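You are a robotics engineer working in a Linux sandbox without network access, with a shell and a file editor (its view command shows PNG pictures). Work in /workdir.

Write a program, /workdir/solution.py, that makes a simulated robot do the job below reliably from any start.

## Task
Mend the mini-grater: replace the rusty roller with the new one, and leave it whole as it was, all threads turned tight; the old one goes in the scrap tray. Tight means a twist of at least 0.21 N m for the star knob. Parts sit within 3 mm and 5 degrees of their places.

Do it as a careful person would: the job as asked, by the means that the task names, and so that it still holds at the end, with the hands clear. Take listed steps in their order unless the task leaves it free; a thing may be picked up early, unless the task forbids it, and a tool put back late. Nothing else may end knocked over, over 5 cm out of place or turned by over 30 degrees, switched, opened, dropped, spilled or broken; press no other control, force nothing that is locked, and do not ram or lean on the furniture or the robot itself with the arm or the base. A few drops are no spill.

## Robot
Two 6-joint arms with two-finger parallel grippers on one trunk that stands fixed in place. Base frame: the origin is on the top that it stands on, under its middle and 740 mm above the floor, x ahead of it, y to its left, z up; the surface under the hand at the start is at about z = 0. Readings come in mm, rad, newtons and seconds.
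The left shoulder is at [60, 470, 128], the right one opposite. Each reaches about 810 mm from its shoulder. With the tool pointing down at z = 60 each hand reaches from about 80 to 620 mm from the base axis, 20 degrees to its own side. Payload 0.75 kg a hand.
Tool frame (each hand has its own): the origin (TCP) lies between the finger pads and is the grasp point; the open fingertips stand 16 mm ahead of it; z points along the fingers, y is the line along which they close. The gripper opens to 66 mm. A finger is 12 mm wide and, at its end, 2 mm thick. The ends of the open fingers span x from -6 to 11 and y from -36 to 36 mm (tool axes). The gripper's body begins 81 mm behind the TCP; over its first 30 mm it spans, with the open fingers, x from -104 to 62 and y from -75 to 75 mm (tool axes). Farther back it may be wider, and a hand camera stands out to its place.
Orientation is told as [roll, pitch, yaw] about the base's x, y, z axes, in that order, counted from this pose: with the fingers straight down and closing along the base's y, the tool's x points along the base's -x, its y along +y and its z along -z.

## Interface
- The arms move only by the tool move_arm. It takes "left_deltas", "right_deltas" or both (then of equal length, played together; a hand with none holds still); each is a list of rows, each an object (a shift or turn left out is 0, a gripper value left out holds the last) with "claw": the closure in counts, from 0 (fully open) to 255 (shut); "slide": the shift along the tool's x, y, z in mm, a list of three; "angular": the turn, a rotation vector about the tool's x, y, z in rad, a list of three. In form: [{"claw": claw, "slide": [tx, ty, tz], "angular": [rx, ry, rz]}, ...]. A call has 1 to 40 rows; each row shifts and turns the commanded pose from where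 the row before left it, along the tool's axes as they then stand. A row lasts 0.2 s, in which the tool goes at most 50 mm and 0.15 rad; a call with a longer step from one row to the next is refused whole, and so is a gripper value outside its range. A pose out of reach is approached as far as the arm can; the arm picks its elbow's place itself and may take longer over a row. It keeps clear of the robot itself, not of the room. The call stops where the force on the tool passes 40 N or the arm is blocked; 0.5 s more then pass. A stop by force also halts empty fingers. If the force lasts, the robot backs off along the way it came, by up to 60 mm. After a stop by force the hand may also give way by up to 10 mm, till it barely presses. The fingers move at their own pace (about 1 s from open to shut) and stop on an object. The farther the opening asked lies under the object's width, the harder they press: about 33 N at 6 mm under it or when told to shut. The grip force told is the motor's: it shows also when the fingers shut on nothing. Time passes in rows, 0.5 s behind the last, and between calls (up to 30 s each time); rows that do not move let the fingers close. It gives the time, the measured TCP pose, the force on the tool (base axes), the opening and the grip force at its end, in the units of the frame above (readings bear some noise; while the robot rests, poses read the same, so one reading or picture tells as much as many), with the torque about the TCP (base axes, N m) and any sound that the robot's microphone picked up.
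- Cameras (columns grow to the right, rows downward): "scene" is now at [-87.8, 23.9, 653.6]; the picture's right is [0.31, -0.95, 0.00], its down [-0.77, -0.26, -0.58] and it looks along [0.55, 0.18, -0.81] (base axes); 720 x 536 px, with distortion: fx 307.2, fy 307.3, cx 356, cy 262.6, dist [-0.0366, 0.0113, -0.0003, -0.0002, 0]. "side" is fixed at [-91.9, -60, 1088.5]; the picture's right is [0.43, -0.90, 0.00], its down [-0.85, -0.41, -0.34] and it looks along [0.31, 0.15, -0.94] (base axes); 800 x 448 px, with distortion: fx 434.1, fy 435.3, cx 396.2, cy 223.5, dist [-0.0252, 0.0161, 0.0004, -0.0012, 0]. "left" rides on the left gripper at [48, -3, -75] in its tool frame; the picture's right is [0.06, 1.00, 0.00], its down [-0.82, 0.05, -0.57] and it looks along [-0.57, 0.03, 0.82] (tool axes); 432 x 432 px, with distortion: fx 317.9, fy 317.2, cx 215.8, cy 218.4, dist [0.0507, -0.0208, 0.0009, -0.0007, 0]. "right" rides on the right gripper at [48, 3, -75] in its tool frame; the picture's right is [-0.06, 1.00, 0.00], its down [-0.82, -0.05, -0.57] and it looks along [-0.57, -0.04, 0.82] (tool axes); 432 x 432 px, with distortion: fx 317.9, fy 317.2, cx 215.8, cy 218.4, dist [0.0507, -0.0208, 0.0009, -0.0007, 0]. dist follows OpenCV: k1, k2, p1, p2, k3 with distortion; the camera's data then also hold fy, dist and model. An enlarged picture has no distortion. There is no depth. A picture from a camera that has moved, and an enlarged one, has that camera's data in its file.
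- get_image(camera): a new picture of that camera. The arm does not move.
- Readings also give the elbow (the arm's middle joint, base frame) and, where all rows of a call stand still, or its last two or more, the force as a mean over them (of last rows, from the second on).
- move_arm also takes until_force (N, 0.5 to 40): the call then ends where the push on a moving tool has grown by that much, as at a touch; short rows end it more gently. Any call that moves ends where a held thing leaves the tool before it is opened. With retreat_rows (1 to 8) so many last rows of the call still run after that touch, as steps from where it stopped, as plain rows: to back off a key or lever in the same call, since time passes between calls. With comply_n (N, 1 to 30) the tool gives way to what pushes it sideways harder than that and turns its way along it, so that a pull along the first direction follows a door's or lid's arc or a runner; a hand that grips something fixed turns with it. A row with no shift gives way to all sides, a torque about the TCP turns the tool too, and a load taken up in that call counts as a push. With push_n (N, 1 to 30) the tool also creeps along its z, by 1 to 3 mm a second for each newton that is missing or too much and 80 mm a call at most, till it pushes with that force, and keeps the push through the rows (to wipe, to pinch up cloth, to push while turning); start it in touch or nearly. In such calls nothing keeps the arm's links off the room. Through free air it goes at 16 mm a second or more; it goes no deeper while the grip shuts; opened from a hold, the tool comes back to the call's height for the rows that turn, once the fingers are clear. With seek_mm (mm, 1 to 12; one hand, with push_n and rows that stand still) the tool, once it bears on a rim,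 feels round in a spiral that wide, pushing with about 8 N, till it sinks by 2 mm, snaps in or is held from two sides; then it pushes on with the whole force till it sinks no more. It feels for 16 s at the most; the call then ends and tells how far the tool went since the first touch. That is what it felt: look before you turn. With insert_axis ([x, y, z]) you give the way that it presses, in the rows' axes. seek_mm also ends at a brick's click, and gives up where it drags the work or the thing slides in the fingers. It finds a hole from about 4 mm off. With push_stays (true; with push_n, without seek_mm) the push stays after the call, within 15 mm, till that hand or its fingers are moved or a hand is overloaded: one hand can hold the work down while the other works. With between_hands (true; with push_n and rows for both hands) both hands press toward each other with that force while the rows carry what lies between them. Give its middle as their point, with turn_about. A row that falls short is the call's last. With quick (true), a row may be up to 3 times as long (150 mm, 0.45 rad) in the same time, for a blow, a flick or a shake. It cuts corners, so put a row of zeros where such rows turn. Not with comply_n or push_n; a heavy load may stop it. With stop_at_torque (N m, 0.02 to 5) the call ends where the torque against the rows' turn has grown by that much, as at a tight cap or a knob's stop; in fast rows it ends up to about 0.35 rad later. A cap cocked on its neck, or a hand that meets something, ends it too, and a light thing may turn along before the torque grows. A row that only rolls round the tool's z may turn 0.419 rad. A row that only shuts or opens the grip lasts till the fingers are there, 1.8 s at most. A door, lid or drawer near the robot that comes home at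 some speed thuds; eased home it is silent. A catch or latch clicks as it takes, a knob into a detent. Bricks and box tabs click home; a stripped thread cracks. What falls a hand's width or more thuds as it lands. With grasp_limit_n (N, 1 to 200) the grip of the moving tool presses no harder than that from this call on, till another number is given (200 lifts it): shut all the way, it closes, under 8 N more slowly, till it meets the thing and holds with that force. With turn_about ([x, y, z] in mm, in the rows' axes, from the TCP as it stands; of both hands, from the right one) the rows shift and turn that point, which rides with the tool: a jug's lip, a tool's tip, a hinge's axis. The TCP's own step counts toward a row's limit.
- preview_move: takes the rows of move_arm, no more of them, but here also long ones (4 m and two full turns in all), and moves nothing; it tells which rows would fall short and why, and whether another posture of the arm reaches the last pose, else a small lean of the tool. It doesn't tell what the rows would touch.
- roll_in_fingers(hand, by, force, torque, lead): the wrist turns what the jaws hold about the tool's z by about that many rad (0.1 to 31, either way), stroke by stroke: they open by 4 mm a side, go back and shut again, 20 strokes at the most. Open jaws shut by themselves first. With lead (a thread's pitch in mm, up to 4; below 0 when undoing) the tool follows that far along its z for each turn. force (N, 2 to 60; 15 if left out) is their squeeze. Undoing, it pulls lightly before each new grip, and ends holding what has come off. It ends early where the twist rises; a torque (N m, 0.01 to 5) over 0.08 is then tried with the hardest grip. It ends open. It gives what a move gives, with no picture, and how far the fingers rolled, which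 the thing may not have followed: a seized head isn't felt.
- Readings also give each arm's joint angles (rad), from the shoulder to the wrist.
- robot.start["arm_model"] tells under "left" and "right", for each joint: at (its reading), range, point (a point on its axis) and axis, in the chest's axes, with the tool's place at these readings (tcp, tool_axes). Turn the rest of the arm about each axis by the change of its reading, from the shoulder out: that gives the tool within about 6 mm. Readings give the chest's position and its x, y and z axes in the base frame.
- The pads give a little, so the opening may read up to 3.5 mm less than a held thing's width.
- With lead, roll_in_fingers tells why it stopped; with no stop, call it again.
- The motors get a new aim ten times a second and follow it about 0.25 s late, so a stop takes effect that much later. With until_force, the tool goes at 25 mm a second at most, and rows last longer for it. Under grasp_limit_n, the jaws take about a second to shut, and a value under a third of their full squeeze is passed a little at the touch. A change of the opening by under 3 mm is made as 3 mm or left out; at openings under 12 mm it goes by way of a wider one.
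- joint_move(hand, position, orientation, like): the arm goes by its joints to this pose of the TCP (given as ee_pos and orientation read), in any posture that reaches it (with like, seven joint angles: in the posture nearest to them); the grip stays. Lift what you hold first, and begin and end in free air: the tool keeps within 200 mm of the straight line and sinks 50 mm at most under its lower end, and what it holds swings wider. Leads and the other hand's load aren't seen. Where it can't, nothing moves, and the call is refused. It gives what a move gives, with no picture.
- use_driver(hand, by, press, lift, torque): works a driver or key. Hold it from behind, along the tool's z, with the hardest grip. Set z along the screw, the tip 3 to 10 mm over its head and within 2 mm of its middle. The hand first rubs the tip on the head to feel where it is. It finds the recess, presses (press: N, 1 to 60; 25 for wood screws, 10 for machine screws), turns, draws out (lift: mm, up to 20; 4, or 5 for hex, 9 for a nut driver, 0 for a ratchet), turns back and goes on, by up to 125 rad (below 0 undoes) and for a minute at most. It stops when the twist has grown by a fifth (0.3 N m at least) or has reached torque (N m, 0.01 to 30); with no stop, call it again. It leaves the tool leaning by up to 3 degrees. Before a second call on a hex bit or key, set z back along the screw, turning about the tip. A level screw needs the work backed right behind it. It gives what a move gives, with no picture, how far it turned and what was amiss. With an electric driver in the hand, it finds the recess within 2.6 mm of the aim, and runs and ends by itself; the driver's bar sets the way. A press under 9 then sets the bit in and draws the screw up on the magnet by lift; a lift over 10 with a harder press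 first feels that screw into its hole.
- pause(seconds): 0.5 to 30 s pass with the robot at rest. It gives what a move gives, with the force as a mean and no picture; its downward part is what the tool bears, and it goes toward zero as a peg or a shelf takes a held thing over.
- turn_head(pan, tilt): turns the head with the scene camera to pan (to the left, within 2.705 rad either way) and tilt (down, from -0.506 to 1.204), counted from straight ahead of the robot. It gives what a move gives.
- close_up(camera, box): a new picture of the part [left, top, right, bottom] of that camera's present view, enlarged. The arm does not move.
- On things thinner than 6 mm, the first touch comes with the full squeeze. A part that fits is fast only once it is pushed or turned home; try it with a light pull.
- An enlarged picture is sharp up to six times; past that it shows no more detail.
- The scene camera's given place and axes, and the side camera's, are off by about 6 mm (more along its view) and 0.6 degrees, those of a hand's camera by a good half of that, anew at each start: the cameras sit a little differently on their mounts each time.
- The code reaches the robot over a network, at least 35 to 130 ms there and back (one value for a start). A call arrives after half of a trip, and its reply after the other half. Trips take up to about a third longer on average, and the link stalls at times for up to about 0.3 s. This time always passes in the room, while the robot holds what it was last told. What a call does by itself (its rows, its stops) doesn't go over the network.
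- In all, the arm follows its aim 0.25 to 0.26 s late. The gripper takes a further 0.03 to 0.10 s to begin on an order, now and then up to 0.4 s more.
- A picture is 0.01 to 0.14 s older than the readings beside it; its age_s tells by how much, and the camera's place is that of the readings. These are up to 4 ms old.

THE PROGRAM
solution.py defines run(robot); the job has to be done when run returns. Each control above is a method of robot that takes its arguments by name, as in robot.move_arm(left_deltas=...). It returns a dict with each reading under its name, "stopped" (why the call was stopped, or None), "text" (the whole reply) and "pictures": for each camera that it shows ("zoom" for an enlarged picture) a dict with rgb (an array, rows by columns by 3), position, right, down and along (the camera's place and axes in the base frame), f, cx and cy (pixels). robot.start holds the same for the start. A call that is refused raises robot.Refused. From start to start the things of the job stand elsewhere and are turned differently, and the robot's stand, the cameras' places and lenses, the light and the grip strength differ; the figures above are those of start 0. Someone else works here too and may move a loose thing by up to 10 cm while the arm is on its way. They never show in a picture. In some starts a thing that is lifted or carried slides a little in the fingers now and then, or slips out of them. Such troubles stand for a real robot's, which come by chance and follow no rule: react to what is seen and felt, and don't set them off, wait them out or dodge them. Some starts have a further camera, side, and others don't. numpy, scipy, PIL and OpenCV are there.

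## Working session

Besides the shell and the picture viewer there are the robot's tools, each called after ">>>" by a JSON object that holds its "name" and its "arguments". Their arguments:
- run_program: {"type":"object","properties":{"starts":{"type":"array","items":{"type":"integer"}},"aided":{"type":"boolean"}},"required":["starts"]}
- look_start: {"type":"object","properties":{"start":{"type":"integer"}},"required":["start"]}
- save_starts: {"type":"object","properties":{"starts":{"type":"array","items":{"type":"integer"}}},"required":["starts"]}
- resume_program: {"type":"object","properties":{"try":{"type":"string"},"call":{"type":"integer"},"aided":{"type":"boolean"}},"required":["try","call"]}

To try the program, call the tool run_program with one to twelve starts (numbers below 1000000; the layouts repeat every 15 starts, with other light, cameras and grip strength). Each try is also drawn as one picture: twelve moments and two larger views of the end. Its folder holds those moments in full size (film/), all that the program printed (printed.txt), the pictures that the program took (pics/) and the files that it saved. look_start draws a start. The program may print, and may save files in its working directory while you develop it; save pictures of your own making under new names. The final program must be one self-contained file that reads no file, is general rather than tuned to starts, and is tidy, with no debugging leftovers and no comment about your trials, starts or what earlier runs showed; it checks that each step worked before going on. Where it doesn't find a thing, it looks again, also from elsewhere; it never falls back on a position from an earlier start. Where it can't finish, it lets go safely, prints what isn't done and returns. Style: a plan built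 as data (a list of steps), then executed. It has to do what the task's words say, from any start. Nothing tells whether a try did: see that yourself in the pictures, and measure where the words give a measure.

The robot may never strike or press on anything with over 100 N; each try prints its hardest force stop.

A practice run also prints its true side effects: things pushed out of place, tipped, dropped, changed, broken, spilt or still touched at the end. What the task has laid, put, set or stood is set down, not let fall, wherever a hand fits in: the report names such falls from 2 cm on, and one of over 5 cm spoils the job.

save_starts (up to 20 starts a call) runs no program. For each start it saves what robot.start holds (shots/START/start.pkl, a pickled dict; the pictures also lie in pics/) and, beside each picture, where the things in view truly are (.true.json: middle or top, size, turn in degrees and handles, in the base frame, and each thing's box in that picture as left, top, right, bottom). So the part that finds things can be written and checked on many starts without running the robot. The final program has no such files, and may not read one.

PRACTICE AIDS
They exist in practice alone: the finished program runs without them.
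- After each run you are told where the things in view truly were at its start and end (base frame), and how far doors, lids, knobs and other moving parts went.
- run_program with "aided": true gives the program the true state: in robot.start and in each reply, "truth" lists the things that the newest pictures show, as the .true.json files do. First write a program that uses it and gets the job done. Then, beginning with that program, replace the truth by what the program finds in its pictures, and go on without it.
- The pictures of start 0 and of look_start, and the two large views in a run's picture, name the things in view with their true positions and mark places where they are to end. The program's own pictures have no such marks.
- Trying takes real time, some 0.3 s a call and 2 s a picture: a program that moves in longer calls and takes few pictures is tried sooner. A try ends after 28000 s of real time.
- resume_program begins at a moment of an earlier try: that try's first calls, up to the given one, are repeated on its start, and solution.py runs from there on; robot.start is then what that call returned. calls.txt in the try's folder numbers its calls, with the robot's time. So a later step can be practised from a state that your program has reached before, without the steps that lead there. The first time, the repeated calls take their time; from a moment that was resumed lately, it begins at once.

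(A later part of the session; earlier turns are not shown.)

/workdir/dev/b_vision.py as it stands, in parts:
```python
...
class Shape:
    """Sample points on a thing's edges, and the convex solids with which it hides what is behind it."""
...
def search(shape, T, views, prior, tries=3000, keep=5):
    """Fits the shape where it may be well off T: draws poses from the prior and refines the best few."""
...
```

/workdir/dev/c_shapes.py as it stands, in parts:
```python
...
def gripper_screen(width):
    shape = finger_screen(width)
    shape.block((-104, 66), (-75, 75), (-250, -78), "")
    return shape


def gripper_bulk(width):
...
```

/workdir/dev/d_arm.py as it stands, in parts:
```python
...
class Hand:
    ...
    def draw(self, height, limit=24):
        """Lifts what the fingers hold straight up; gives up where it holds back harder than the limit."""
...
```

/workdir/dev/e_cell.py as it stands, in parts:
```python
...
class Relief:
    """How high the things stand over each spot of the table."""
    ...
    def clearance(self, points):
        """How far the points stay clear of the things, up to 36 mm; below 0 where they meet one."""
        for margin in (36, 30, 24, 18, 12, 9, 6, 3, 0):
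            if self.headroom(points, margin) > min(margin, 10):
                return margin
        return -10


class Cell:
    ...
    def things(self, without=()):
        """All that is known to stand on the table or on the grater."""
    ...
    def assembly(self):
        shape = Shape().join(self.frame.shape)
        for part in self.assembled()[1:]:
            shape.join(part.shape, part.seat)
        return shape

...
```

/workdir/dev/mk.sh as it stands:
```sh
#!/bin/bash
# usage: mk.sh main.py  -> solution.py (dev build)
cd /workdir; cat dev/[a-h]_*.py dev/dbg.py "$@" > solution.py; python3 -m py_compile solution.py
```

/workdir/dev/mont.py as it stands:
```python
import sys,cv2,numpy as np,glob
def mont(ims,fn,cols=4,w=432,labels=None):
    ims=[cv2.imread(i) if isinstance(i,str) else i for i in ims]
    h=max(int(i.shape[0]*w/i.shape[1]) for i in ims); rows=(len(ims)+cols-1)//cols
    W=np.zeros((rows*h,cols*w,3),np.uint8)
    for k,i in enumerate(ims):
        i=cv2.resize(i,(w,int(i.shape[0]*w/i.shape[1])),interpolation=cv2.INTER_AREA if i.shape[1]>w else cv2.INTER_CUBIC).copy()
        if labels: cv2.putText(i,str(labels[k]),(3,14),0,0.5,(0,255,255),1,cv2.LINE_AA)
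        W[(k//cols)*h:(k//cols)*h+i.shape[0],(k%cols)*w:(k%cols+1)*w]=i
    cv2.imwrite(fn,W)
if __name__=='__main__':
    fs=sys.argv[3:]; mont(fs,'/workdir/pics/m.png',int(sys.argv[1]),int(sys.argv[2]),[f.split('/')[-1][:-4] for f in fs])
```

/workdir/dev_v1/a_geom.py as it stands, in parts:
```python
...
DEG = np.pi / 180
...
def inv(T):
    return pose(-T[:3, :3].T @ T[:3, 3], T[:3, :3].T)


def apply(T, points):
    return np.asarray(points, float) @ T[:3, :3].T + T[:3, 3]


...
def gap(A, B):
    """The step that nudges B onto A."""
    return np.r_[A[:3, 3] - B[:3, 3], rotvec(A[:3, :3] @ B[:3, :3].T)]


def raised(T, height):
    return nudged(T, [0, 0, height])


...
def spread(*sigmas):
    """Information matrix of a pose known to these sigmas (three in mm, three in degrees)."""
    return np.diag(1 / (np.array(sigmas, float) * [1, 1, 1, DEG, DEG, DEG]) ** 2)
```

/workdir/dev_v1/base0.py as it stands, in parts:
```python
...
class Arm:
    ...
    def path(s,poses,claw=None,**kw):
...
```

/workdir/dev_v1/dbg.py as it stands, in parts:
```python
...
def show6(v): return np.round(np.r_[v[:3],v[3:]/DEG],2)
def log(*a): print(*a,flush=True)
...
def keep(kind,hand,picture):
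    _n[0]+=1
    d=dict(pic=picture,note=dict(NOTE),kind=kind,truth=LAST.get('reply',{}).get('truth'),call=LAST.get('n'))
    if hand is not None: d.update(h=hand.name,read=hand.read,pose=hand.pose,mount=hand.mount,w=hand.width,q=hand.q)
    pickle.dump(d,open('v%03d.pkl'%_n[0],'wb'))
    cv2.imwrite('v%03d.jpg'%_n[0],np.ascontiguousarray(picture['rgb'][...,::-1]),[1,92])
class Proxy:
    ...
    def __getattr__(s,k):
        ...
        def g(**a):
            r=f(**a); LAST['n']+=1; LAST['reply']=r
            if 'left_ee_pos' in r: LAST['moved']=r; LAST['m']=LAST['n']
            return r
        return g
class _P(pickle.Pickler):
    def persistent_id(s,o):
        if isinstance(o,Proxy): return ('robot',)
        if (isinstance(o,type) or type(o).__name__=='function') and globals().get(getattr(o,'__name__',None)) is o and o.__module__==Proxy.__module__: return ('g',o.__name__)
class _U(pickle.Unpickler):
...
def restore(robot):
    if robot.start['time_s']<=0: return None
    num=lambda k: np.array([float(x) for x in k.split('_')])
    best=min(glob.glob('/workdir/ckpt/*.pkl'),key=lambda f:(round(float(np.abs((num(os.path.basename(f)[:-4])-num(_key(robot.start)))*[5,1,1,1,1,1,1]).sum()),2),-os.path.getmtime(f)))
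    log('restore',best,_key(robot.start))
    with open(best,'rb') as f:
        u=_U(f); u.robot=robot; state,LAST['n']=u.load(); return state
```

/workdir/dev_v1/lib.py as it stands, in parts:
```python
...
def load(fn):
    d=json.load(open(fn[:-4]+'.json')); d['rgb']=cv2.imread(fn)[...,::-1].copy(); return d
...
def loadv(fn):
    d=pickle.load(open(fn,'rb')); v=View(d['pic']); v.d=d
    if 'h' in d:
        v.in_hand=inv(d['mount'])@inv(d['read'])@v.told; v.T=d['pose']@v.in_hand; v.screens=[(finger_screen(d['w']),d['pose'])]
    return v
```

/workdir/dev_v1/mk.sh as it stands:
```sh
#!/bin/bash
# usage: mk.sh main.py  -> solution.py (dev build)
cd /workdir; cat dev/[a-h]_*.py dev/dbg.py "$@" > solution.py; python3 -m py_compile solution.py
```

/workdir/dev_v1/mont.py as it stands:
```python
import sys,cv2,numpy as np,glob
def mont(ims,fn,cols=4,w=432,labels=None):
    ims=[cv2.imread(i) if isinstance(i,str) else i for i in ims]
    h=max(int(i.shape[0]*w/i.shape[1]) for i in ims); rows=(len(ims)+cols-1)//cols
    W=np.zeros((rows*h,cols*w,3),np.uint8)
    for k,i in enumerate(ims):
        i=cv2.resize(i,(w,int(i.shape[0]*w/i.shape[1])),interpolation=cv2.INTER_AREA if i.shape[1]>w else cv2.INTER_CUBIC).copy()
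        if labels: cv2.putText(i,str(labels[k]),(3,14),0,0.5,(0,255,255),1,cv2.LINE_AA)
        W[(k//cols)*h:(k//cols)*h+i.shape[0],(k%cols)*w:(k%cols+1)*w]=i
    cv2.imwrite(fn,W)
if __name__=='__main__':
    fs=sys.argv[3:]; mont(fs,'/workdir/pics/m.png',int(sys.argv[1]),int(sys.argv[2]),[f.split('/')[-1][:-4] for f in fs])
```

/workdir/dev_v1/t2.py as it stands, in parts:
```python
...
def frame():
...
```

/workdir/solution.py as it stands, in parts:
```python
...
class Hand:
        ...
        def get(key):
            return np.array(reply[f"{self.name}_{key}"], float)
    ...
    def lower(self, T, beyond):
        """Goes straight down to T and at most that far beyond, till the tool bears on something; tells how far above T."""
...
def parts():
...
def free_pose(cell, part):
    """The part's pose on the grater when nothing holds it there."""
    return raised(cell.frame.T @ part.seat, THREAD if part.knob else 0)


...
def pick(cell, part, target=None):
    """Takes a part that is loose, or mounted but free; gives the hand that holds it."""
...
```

View /workdir/pics/m.png

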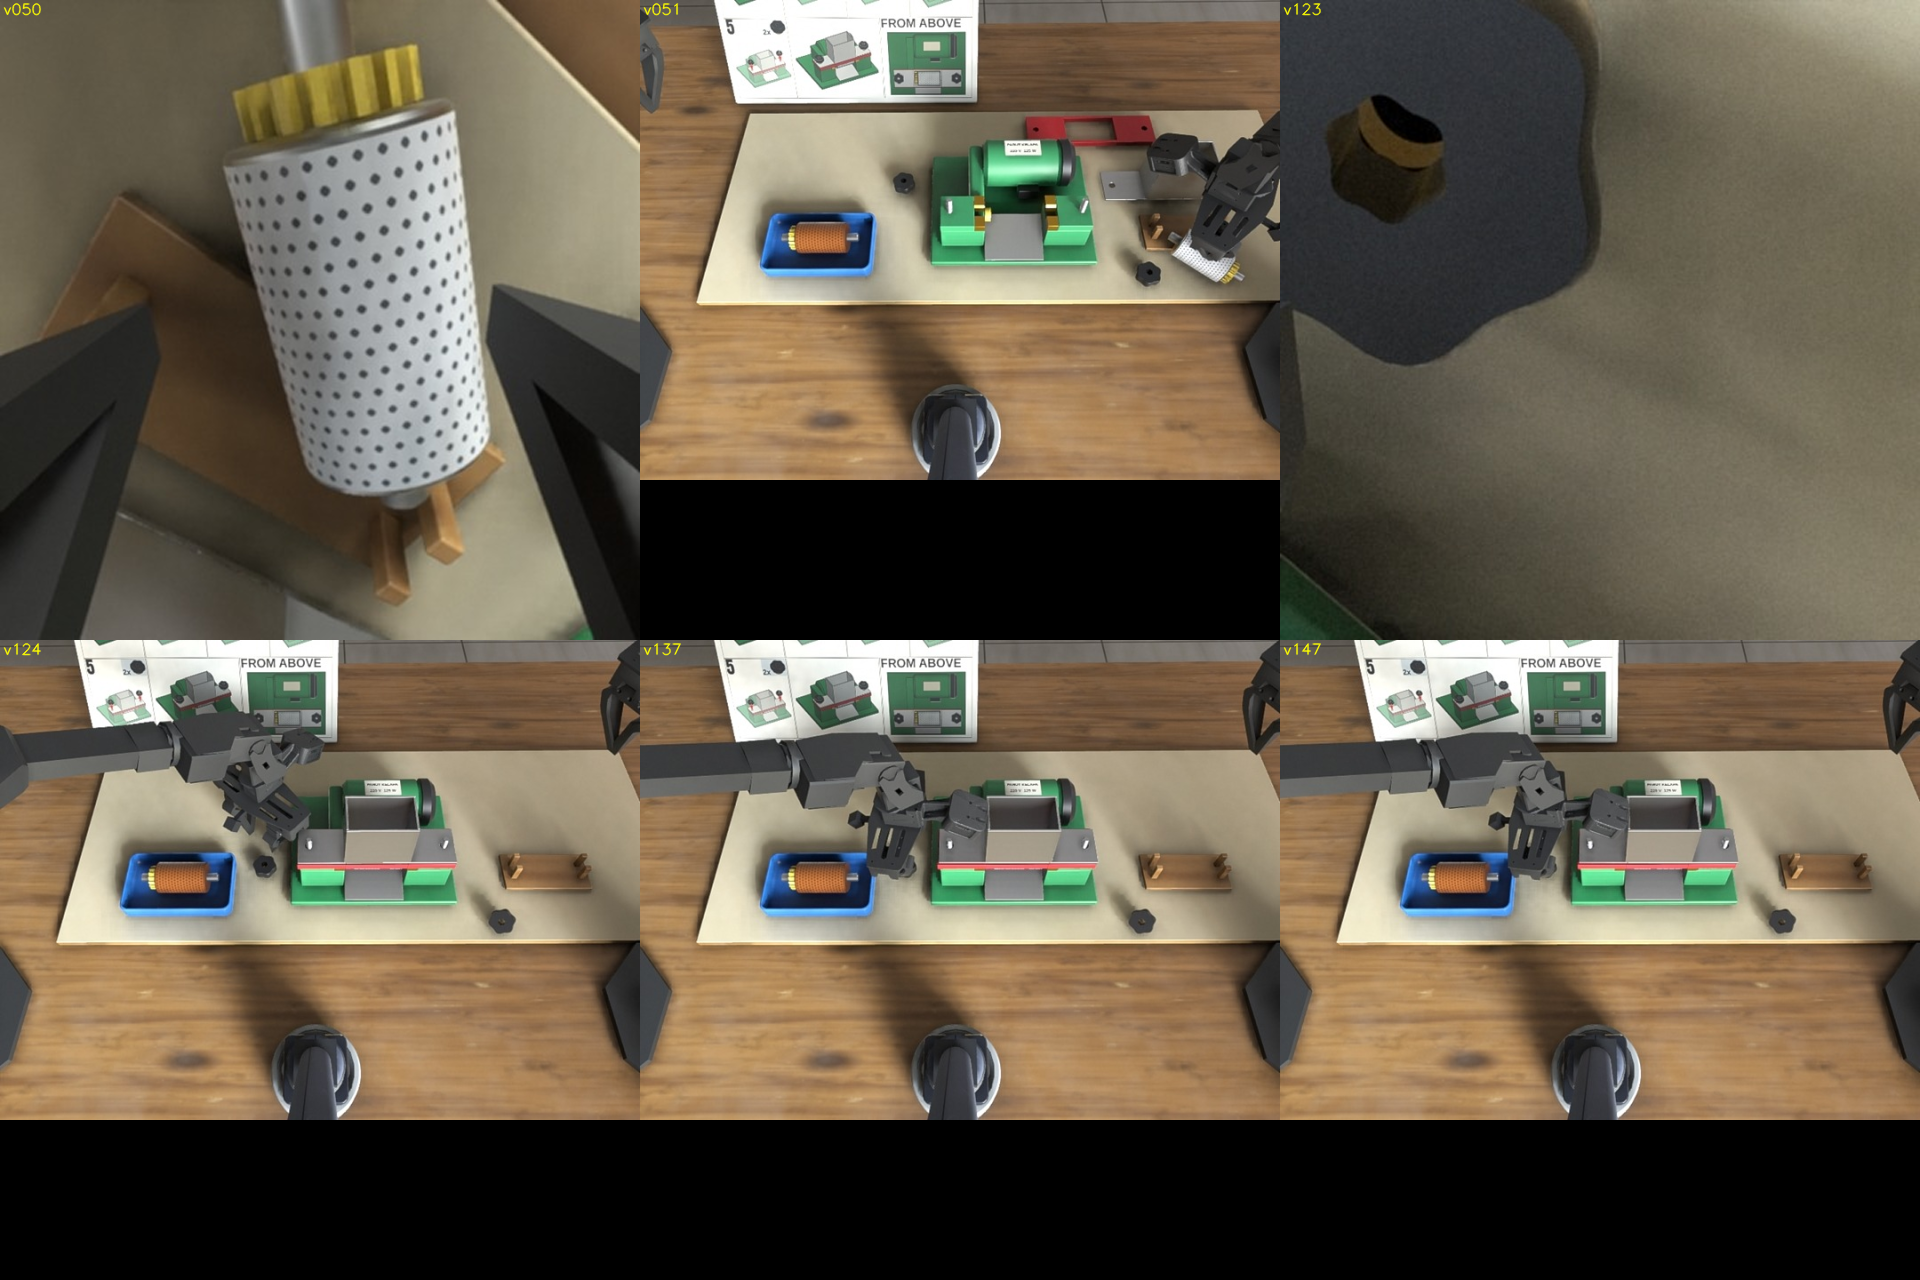

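```bash
cd /workdir; for s in 1 2 3 4 6 7; do stat -c '%y %n' runs/036_start$s/{solution.py,v001.pkl,v027.pkl,v031.pkl,v036.pkl,v049.pkl,film.png} | cut -c12-19,36-; done | head -30; ls -l --time-style=full-iso ckpt | awk '{print $7,$9}' | sort | tail -100 | cut -c1-8,19-30 | paste - - - - - - ; cat > /tmp/ed.py <<'E'
p='/workdir/dev/dbg.py'; s=open(p).read()
s=s.replace("""            return r
        return g""","""            if 'left_ee_pos' in r:
                t=r.get('truth') or []; t=t['things'] if isinstance(t,dict) else t
                snd=[l for l in r['text'].split('\\n') if 'sound' in l.lower() or 'heard' in l.lower()]
                with open('trace.txt','a') as fo: print(LAST['n'],r['time_s'],k,*[(h[0],r[h+'_ee_pos'],r[h+'_width'],r[h+'_gripper_force']) for h in ('left','right') if h+'_deltas' in a],r['stopped'] or '',*snd,file=fo)
            return r
        return g""")
open(p,'w').write(s)
E
python3 /tmp/ed.py; cat > dev/y4.py <<'E'
def run(robot):
    robot=Proxy(robot); s=restore(robot); cell=s['cell']
    try: pick(cell,cell.parts['new roller'],free_pose(cell,cell.parts['new roller']))
    except Trouble as t: log('TROUBLE',t); log(LAST['reply']['text'][:1500])
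    keep('head',None,robot.close_up(camera='right',box=[0,0,432,432])['pictures']['zoom'])
E
dev/mk.sh dev/y4.py
```

```text
16:18:33 runs/036_start1/solution.py
16:18:41 runs/036_start1/v001.pkl
16:20:45 runs/036_start1/v027.pkl
16:28:11 runs/036_start1/v031.pkl
16:36:39 runs/036_start1/v036.pkl
16:39:46 runs/036_start1/v049.pkl
00:00:00 runs/036_start1/film.png
16:19:10 runs/036_start2/solution.py
16:19:20 runs/036_start2/v001.pkl
16:21:25 runs/036_start2/v027.pkl
16:29:14 runs/036_start2/v031.pkl
16:37:36 runs/036_start2/v036.pkl
16:40:16 runs/036_start2/v049.pkl
00:00:00 runs/036_start2/film.png
16:18:37 runs/036_start3/solution.py
16:18:47 runs/036_start3/v001.pkl
16:20:48 runs/036_start3/v027.pkl
16:28:29 runs/036_start3/v031.pkl
16:37:10 runs/036_start3/v036.pkl
16:40:01 runs/036_start3/v049.pkl
00:00:00 runs/036_start3/film.png
16:18:35 runs/036_start4/solution.py
16:18:44 runs/036_start4/v001.pkl
16:20:56 runs/036_start4/v027.pkl
16:28:48 runs/036_start4/v031.pkl
16:37:46 runs/036_start4/v036.pkl
16:40:40 runs/036_start4/v049.pkl
00:00:00 runs/036_start4/film.png
16:19:07 runs/036_start6/solution.py
16:19:17 runs/036_start6/v001.pkl
14:42:03 5.1_297.8_3	14:43:14 43.1_300.3_	14:52:40 311.5_270.6	15:03:49 583.4_299.0	15:04:50 616.7_367.9	15:06:06 652.9_466.1
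15:07:19 690.9_246.5	15:08:50 736.5_299.2	15:10:24 781.6_267.9	15:13:04 850.5_265.6	15:14:32 894.0_266.8	15:24:27 1164.5_267.
15:25:41 1201.0_295.	15:37:03 1470.2_294.	15:37:11 1475.6_298.	16:19:40 4.6_298.6_3	16:19:49 5.1_299.8_3	16:19:52 5.8_299.0_3
16:19:52 6.5_297.4_3	16:20:20 5.4_299.6_3	16:20:21 5.1_300.0_3	16:20:38 60.2_303.9_	16:20:47 61.0_292.2_	16:20:49 62.7_296.4_
16:20:52 64.5_293.3_	16:21:15 60.6_287.4_	16:21:18 64.7_311.0_	16:28:11 310.9_203.0	16:28:48 323.9_351.6	16:28:49 328.9_326.8
16:29:05 330.2_347.4	16:29:08 327.6_331.3	16:29:14 329.1_442.9	16:36:40 568.9_188.8	16:37:32 586.0_290.9	16:37:37 602.9_445.0
16:37:38 599.5_449.1	16:37:45 585.5_287.9	16:37:46 579.5_289.1	16:38:05 588.5_294.8	16:38:22 616.1_290.9	16:38:28 635.3_462.3
16:38:35 630.3_360.7	16:38:41 610.1_289.1	16:38:46 622.8_287.9	16:39:02 620.6_294.8	16:39:20 647.7_290.9	16:39:26 668.7_369.7
16:39:35 642.8_289.1	16:39:40 656.0_287.9	16:39:46 671.3_245.8	16:40:08 659.1_294.8	16:40:17 703.5_249.6	16:40:17 684.8_248.6
16:40:32 690.8_246.6	16:40:41 683.8_249.9	16:41:05 699.8_292.6	16:41:06 693.8_245.9	16:41:20 725.2_306.5	16:41:40 750.8_267.3
16:41:52 735.6_289.6	16:42:04 691.2_292.3	16:42:22 734.5_301.3	16:42:57 794.4_268.4	16:43:04 755.2_293.6	16:43:33 791.8_264.2
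16:43:48 776.9_301.6	16:43:54 797.3_289.9	16:44:07 832.0_268.1	16:44:42 827.8_265.6	16:45:02 816.2_301.5	16:45:09 813.5_293.6
16:45:14 867.8_269.9	16:45:43 858.3_262.6	16:46:20 854.0_260.4	16:46:21 853.1_293.6	16:46:57 887.4_290.0	16:47:34 892.5_293.7
16:47:56 910.1_329.5	16:48:16 927.1_260.9	16:48:56 934.5_281.4	16:50:01 964.1_278.3	16:51:07 994.7_279.8	16:52:14 1023.2_276.
16:52:48 1104.1_267.	16:53:44 1096.6_264.	16:54:15 1155.1_265.	16:55:13 1140.6_263.	16:56:47 1184.4_261.	16:57:02 1125.4_260.
16:57:49 1217.8_284.	16:58:51 1173.6_293.	17:01:41 1413.5_265.	17:01:48 1419.7_310.	17:03:08 1396.3_265.	17:03:15 1402.5_300.
17:05:17 1465.7_283.	17:05:23 1471.2_287.	17:05:52 1406.2_292.	17:05:58 1411.6_296.		
```

>>> {"name": "resume_program", "arguments": {"try": "036_start4", "call": 352, "aided": true}}

```text
start 4: the program ran to its end; ended at 700 s after 12 calls; force stops 0; side effects: parut roller is still touched; picture: runs/037_start4/film.png
truly, at the start (base frame, mm): new roller middle [222.0, -342.0, 36.0], turned 38.0 degrees; red bearing clamp middle [265.0, -80.0, 86.0], turned -90.0 degrees; steel hopper middle [265.0, -80.0, 128.0], turned -90.0 degrees; star knob middle [265.0, 8.0, 104.0], turned -90.0 degrees; star knob middle [265.0, -168.0, 104.0], turned -90.0 degrees; rusty roller middle [266.0, -80.0, 74.0], turned -90.0 degrees; scrap tray top [245.0, 190.0, 16.0], turned -90.0 degrees; green grater frame middle [307.0, -80.0, 60.0], turned -90.0 degrees; roller rest middle [265.0, -330.0, 29.0], turned -90.0 degrees; beige work board middle [335.0, -80.0, 6.0], turned -90.0 degrees; scrap tray middle [245.0, 190.0, 25.0], turned -90.0 degrees
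truly, at the end (base frame, mm): new roller middle [219.0, -336.0, 35.0], turned 50.0 degrees; red bearing clamp middle [457.0, -219.0, 17.0], turned -90.0 degrees; steel hopper middle [351.0, -326.0, 49.0], turned -89.0 degrees; star knob middle [348.0, 78.0, 22.0], turned 166.0 degrees; star knob middle [197.0, -259.0, 22.0], turned 134.0 degrees; rusty roller middle [250.0, 188.0, 36.0], turned -90.0 degrees; scrap tray top [245.0, 189.0, 16.0], turned -90.0 degrees; roller rest middle [268.0, -328.0, 29.0], turned -91.0 degrees; green grater frame middle [308.0, -80.0, 59.0], turned -90.0 degrees; beige work board middle [335.0, -80.0, 6.0], turned -90.0 degrees; scrap tray middle [245.0, 189.0, 24.0], turned -90.0 degrees; grater leaflet middle [632.0, 172.0, 133.0], turned -90.0 degrees
restore /workdir/ckpt/683.8_249.9_205.4_78.2_292.8_-332.3_283.4.pkl 683.8_249.9_205.6_78.4_292.9_-332.4_283.5
   travel left [256.88 199.15  79.41] [256.88 199.15  86.62] [300. 330. 280.]
   travel right [ 299.38 -330.81  279.95] [ 234.57 -343.97   80.22]
   sight new roller 0.86 176 0.75 [-4.28  6.07  1.   -5.12 -0.53  9.01]
   lined up in 1 [ 0.11  0.28 -0.16 -0.11  0.08]
   at [ 0.21 -0.01  0.97  0.34 -0.09 -0.08]
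   draw 0.3,0.4,3.9|-14 0.0,-0.1,10.5|-14 1.2,1.7,21.3|11
TROUBLE the new roller is not in the fingers
time_s: 700.2
left_ee_pos: [291.6, 334.6, 279.6]
left_orientation: [-0.028, 0.04, -0.491]
left_wrist_force: [-3.7, 1.9, -2.6]
left_moment: [-0.07, -0.07, -0.03]
left_width: 53.8
left_gripper_force: 0.0
left_joint angles: [0.508, -0.262, 0.0, 1.679, 0.03, 1.765, 0.023]
left_elbow: [42.1, 480.0, 433.0]
right_ee_pos: [225.4, -336.4, 65.7]
right_orientation: [-0.047, 0.101, 0.878]
right_wrist_force: [-1.2, -3.9, 12.4]
right_moment: [0.35, -0.23, -0.01]
right_width: 29.4
right_gripper_force: 17.0
right_joint angles: [0.737, -0.25, 0.0, 2.421, -0.07, 1.066, -0.108]
right_elbow: [48.1, -481.0, 433.2]
right joints allow a turn about the tool's z of: [3.142, -2.967]
chest position: [-0.2, 0.1, 128.1]
chest axes: [[1.0, 0.0, 0.0001], [0.0, 1.0, -0.0002], [-0.0001, 0.0002, 1.0]]
head pan, tilt: [0.0, 1.0]
```

```bash
cd /workdir; cat runs/037_start4/trace.txt | cut -c1-200; python3 dev/mont.py 2 500 runs/037_start4/v00{1,2}.jpg
```

```text
353 686.3 move_arm ('l', [249.7, 205.4, 86.1], 53.8, 0.0) 
354 688.9 move_arm ('l', [290.2, 334.4, 277.0], 53.8, 0.1) 
355 691.3 move_arm ('r', [227.6, -346.0, 78.8], 54.0, 0.0) 
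357 692.9 move_arm ('r', [224.9, -338.7, 70.4], 54.0, 0.1) 
358 694.5 move_arm ('r', [223.1, -338.7, 44.9], 54.0, 0.0) 
359 695.3 move_arm ('r', [223.8, -338.1, 44.4], 54.0, 0.1) 
360 696.7 move_arm ('r', [223.8, -337.8, 44.5], 41.0, 33.5) 
361 697.7 move_arm ('r', [224.2, -337.5, 48.4], 41.0, 33.0) 
362 698.9 move_arm ('r', [224.1, -338.1, 55.0], 41.0, 32.5) 
363 700.2 move_arm ('r', [225.4, -336.4, 65.7], 29.4, 17.0) 
```

View /workdir/pics/m.png

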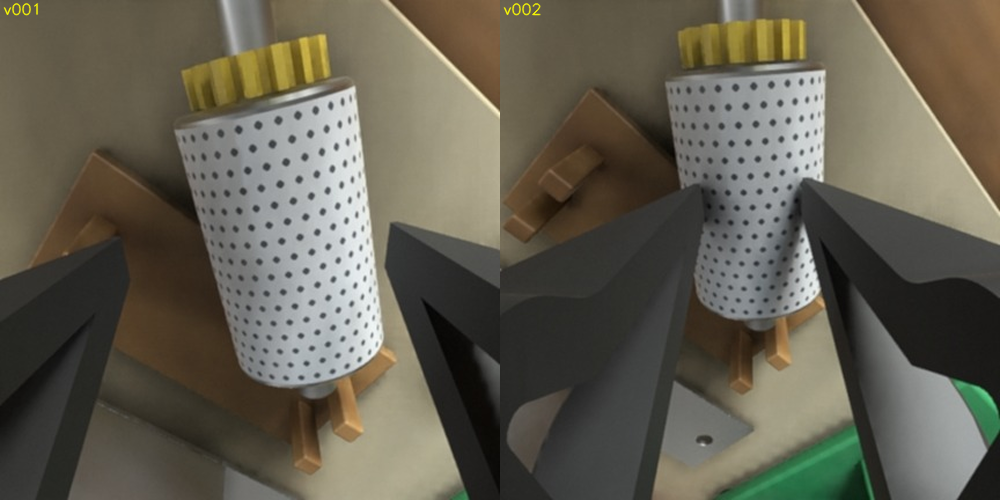

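```bash
cd /workdir; grep -m8 "find" runs/036_start3/printed.txt | cut -c1-200; cat > dev/ck.py <<'E'
# loads a checkpoint offline
import sys; sys.path.insert(0,'/workdir/dev')
import lib; from lib import *
class Fake:
    start=None
class _U(pickle.Unpickler):
    def persistent_load(s,p): return Fake() if p[0]=='robot' else getattr(lib,p[1])
def ck(t):
    f=sorted(glob.glob('/workdir/ckpt/%s_*.pkl'%t),key=os.path.getmtime)[-1]
    return _U(open(f,'rb')).load()[0]['cell']
E
cat > dev/t13.py <<'E'
from ck import *
cell=ck('684.8'); p=cell.parts['new roller']; print(p.T, cell.rest.T[:3,3])
for t in cell.things([p]):
    r=Relief([t]); print(t.name,t.T[:3,3],[r.clearance(apply(p.T@inv(g),gripper_bulk(p.opening))) for g in p.grips[8::18]])
ims=[]
cell=ck('797.3'); hop=cell.parts['hopper']
for f in sorted(glob.glob('runs/036_start6/v0[789]*.pkl')):
    d=pickle.load(open(f,'rb'))
    if 'h' not in d: print(f,d['call'],d['pic']['f'],[ (x['name'][:9],x['centre']) for x in d['truth'] if 'centre' in x and ('hop' in x['name'] or 'frame' in x['name'])] if isinstance(d['truth'],list) else [(x['name'][:9],x['centre']) for x in d['truth']['things'] if 'centre' in x and ('hop' in x['name'] or 'frame' in x['name'])])
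E
OMP_NUM_THREADS=1 python3 dev/t13.py
```

```text
   find grater [1.12 1.12 1.12 0.55] [   1.17    0.85 1214.  ] [   1.17    0.86 1214.  ]
   find board [1.12 1.07 1.07 1.04] [  1.13   0.88 405.  ] [  1.12   0.87 405.  ]
   find tray [1.31 1.31 0.75 0.55] [  1.24   0.96 140.  ] [  1.23   0.96 140.  ]
   find new roller [1.03 1.03 0.87 0.63] [ 1.23  1.   33.  ] [  1.11   0.81 247.  ]
   find roller rest [0.76 0.61 0.56 0.55] [  0.94   0.67 306.  ]
== call 3 t 6.5 v 15 find the grater and the other things
[[ -1.    -0.02   0.   406.18]
 [  0.02  -1.     0.01 -59.36]
 [  0.     0.01   1.    33.09]
 [  0.     0.     0.     1.  ]] [ 271.65 -280.96    9.58]
grater [273.08 -29.67   0.  ] [-10, -10, -10]
tray [255.93 239.83  12.14] [36, 36, 36]
roller rest [ 271.65 -280.96    9.58] [36, 36, 36]
left knob [334.02 147.07  11.05] [36, 36, 36]
right knob [ 199.82 -207.83   11.39] [36, 36, 36]
hopper [ 356.08 -274.23   12.48] [36, 36, 36]
clamp [ 476.36 -202.21   11.2 ] [36, 36, 24]
rusty roller [260.02 239.06  37.37] [36, 36, 36]
runs/036_start6/v072.pkl 444 1834.2 [('steel hop', [352.0, -274.0, 50.0]), ('green gra', [307.0, -30.0, 60.0])]
runs/036_start6/v082.pkl 481 1770.0 [('steel hop', [264.0, -29.0, 155.0]), ('green gra', [307.0, -30.0, 60.0])]
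runs/036_start6/v086.pkl 494 1782.9 [('steel hop', [263.0, -30.0, 152.0]), ('green gra', [307.0, -30.0, 60.0])]
runs/036_start6/v091.pkl 516 1744.7 [('steel hop', [263.0, -29.0, 157.0]), ('green gra', [307.0, -30.0, 60.0])]
runs/036_start6/v095.pkl 532 1757.3 [('steel hop', [264.0, -30.0, 155.0]), ('green gra', [307.0, -30.0, 60.0])]
```

```bash
cd /workdir; cat > dev/t14.py <<'E'
from ck import *
cell=ck('797.3'); hop=cell.parts['hopper']; G=cell.frame.T; ims=[]
for k in (82,86,91,95):
    v=loadv(f'runs/036_start6/v0{k}.pkl'); v.T=v.told@cell.head.mount
    h=pickle.load(open(f'runs/036_start6/v0{k-1}.pkl','rb'))
    T=raised(G@hop.seat,26); base=[(gripper_screen(51.5),h['pose'])]
    v.screens=base+[(hop.shape,T)]
    g=search(cell.assembly(),G,[v],spread(2,2,1,.2,.2,.4)); v.T=G@inv(g.T)@v.T
    v.screens=base+[(cell.assembly(),G)]
    f=search(hop.shape,T,[v],spread(2,2,4,3,1,1)); print(k,g.score,f.score,show6(gap(f.T,G@hop.seat)),np.sqrt(np.diag(np.linalg.inv(f.information)))/[1,1,1,DEG,DEG,DEG])
    if k in(82,95):
        im=draw(v,[(hop.shape,f.T)],2); v.screens=base+[(hop.shape,f.T)]; im=draw(v,[(Shape(),G),(cell.assembly(),G)],2,im); ims.append(im[150:950])
cv2.imwrite('pics/m.png',np.vstack(ims))
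E
OMP_NUM_THREADS=1 python3 dev/t14.py
```

```text
82 0.818833545303937 0.8692919339339195 [-0.56  1.46 27.    2.09 -2.87 -0.23] [0.27 0.06 0.38 0.09 0.35 0.07]
86 0.801628140280356 0.8511556904442029 [-1.01  0.8  24.04  1.92 -2.6  -0.33] [0.27 0.06 0.38 0.08 0.35 0.07]
91 0.8116200650569512 0.8331558411894306 [-0.01  2.09 29.62  2.39 -1.31 -0.03] [0.27 0.06 0.39 0.09 0.1  0.07]
95 0.7930643013473655 0.8022833488312626 [ 1.12  0.22 27.26  1.99 -1.51 -0.29] [0.27 0.06 0.39 0.09 0.1  0.08]
```

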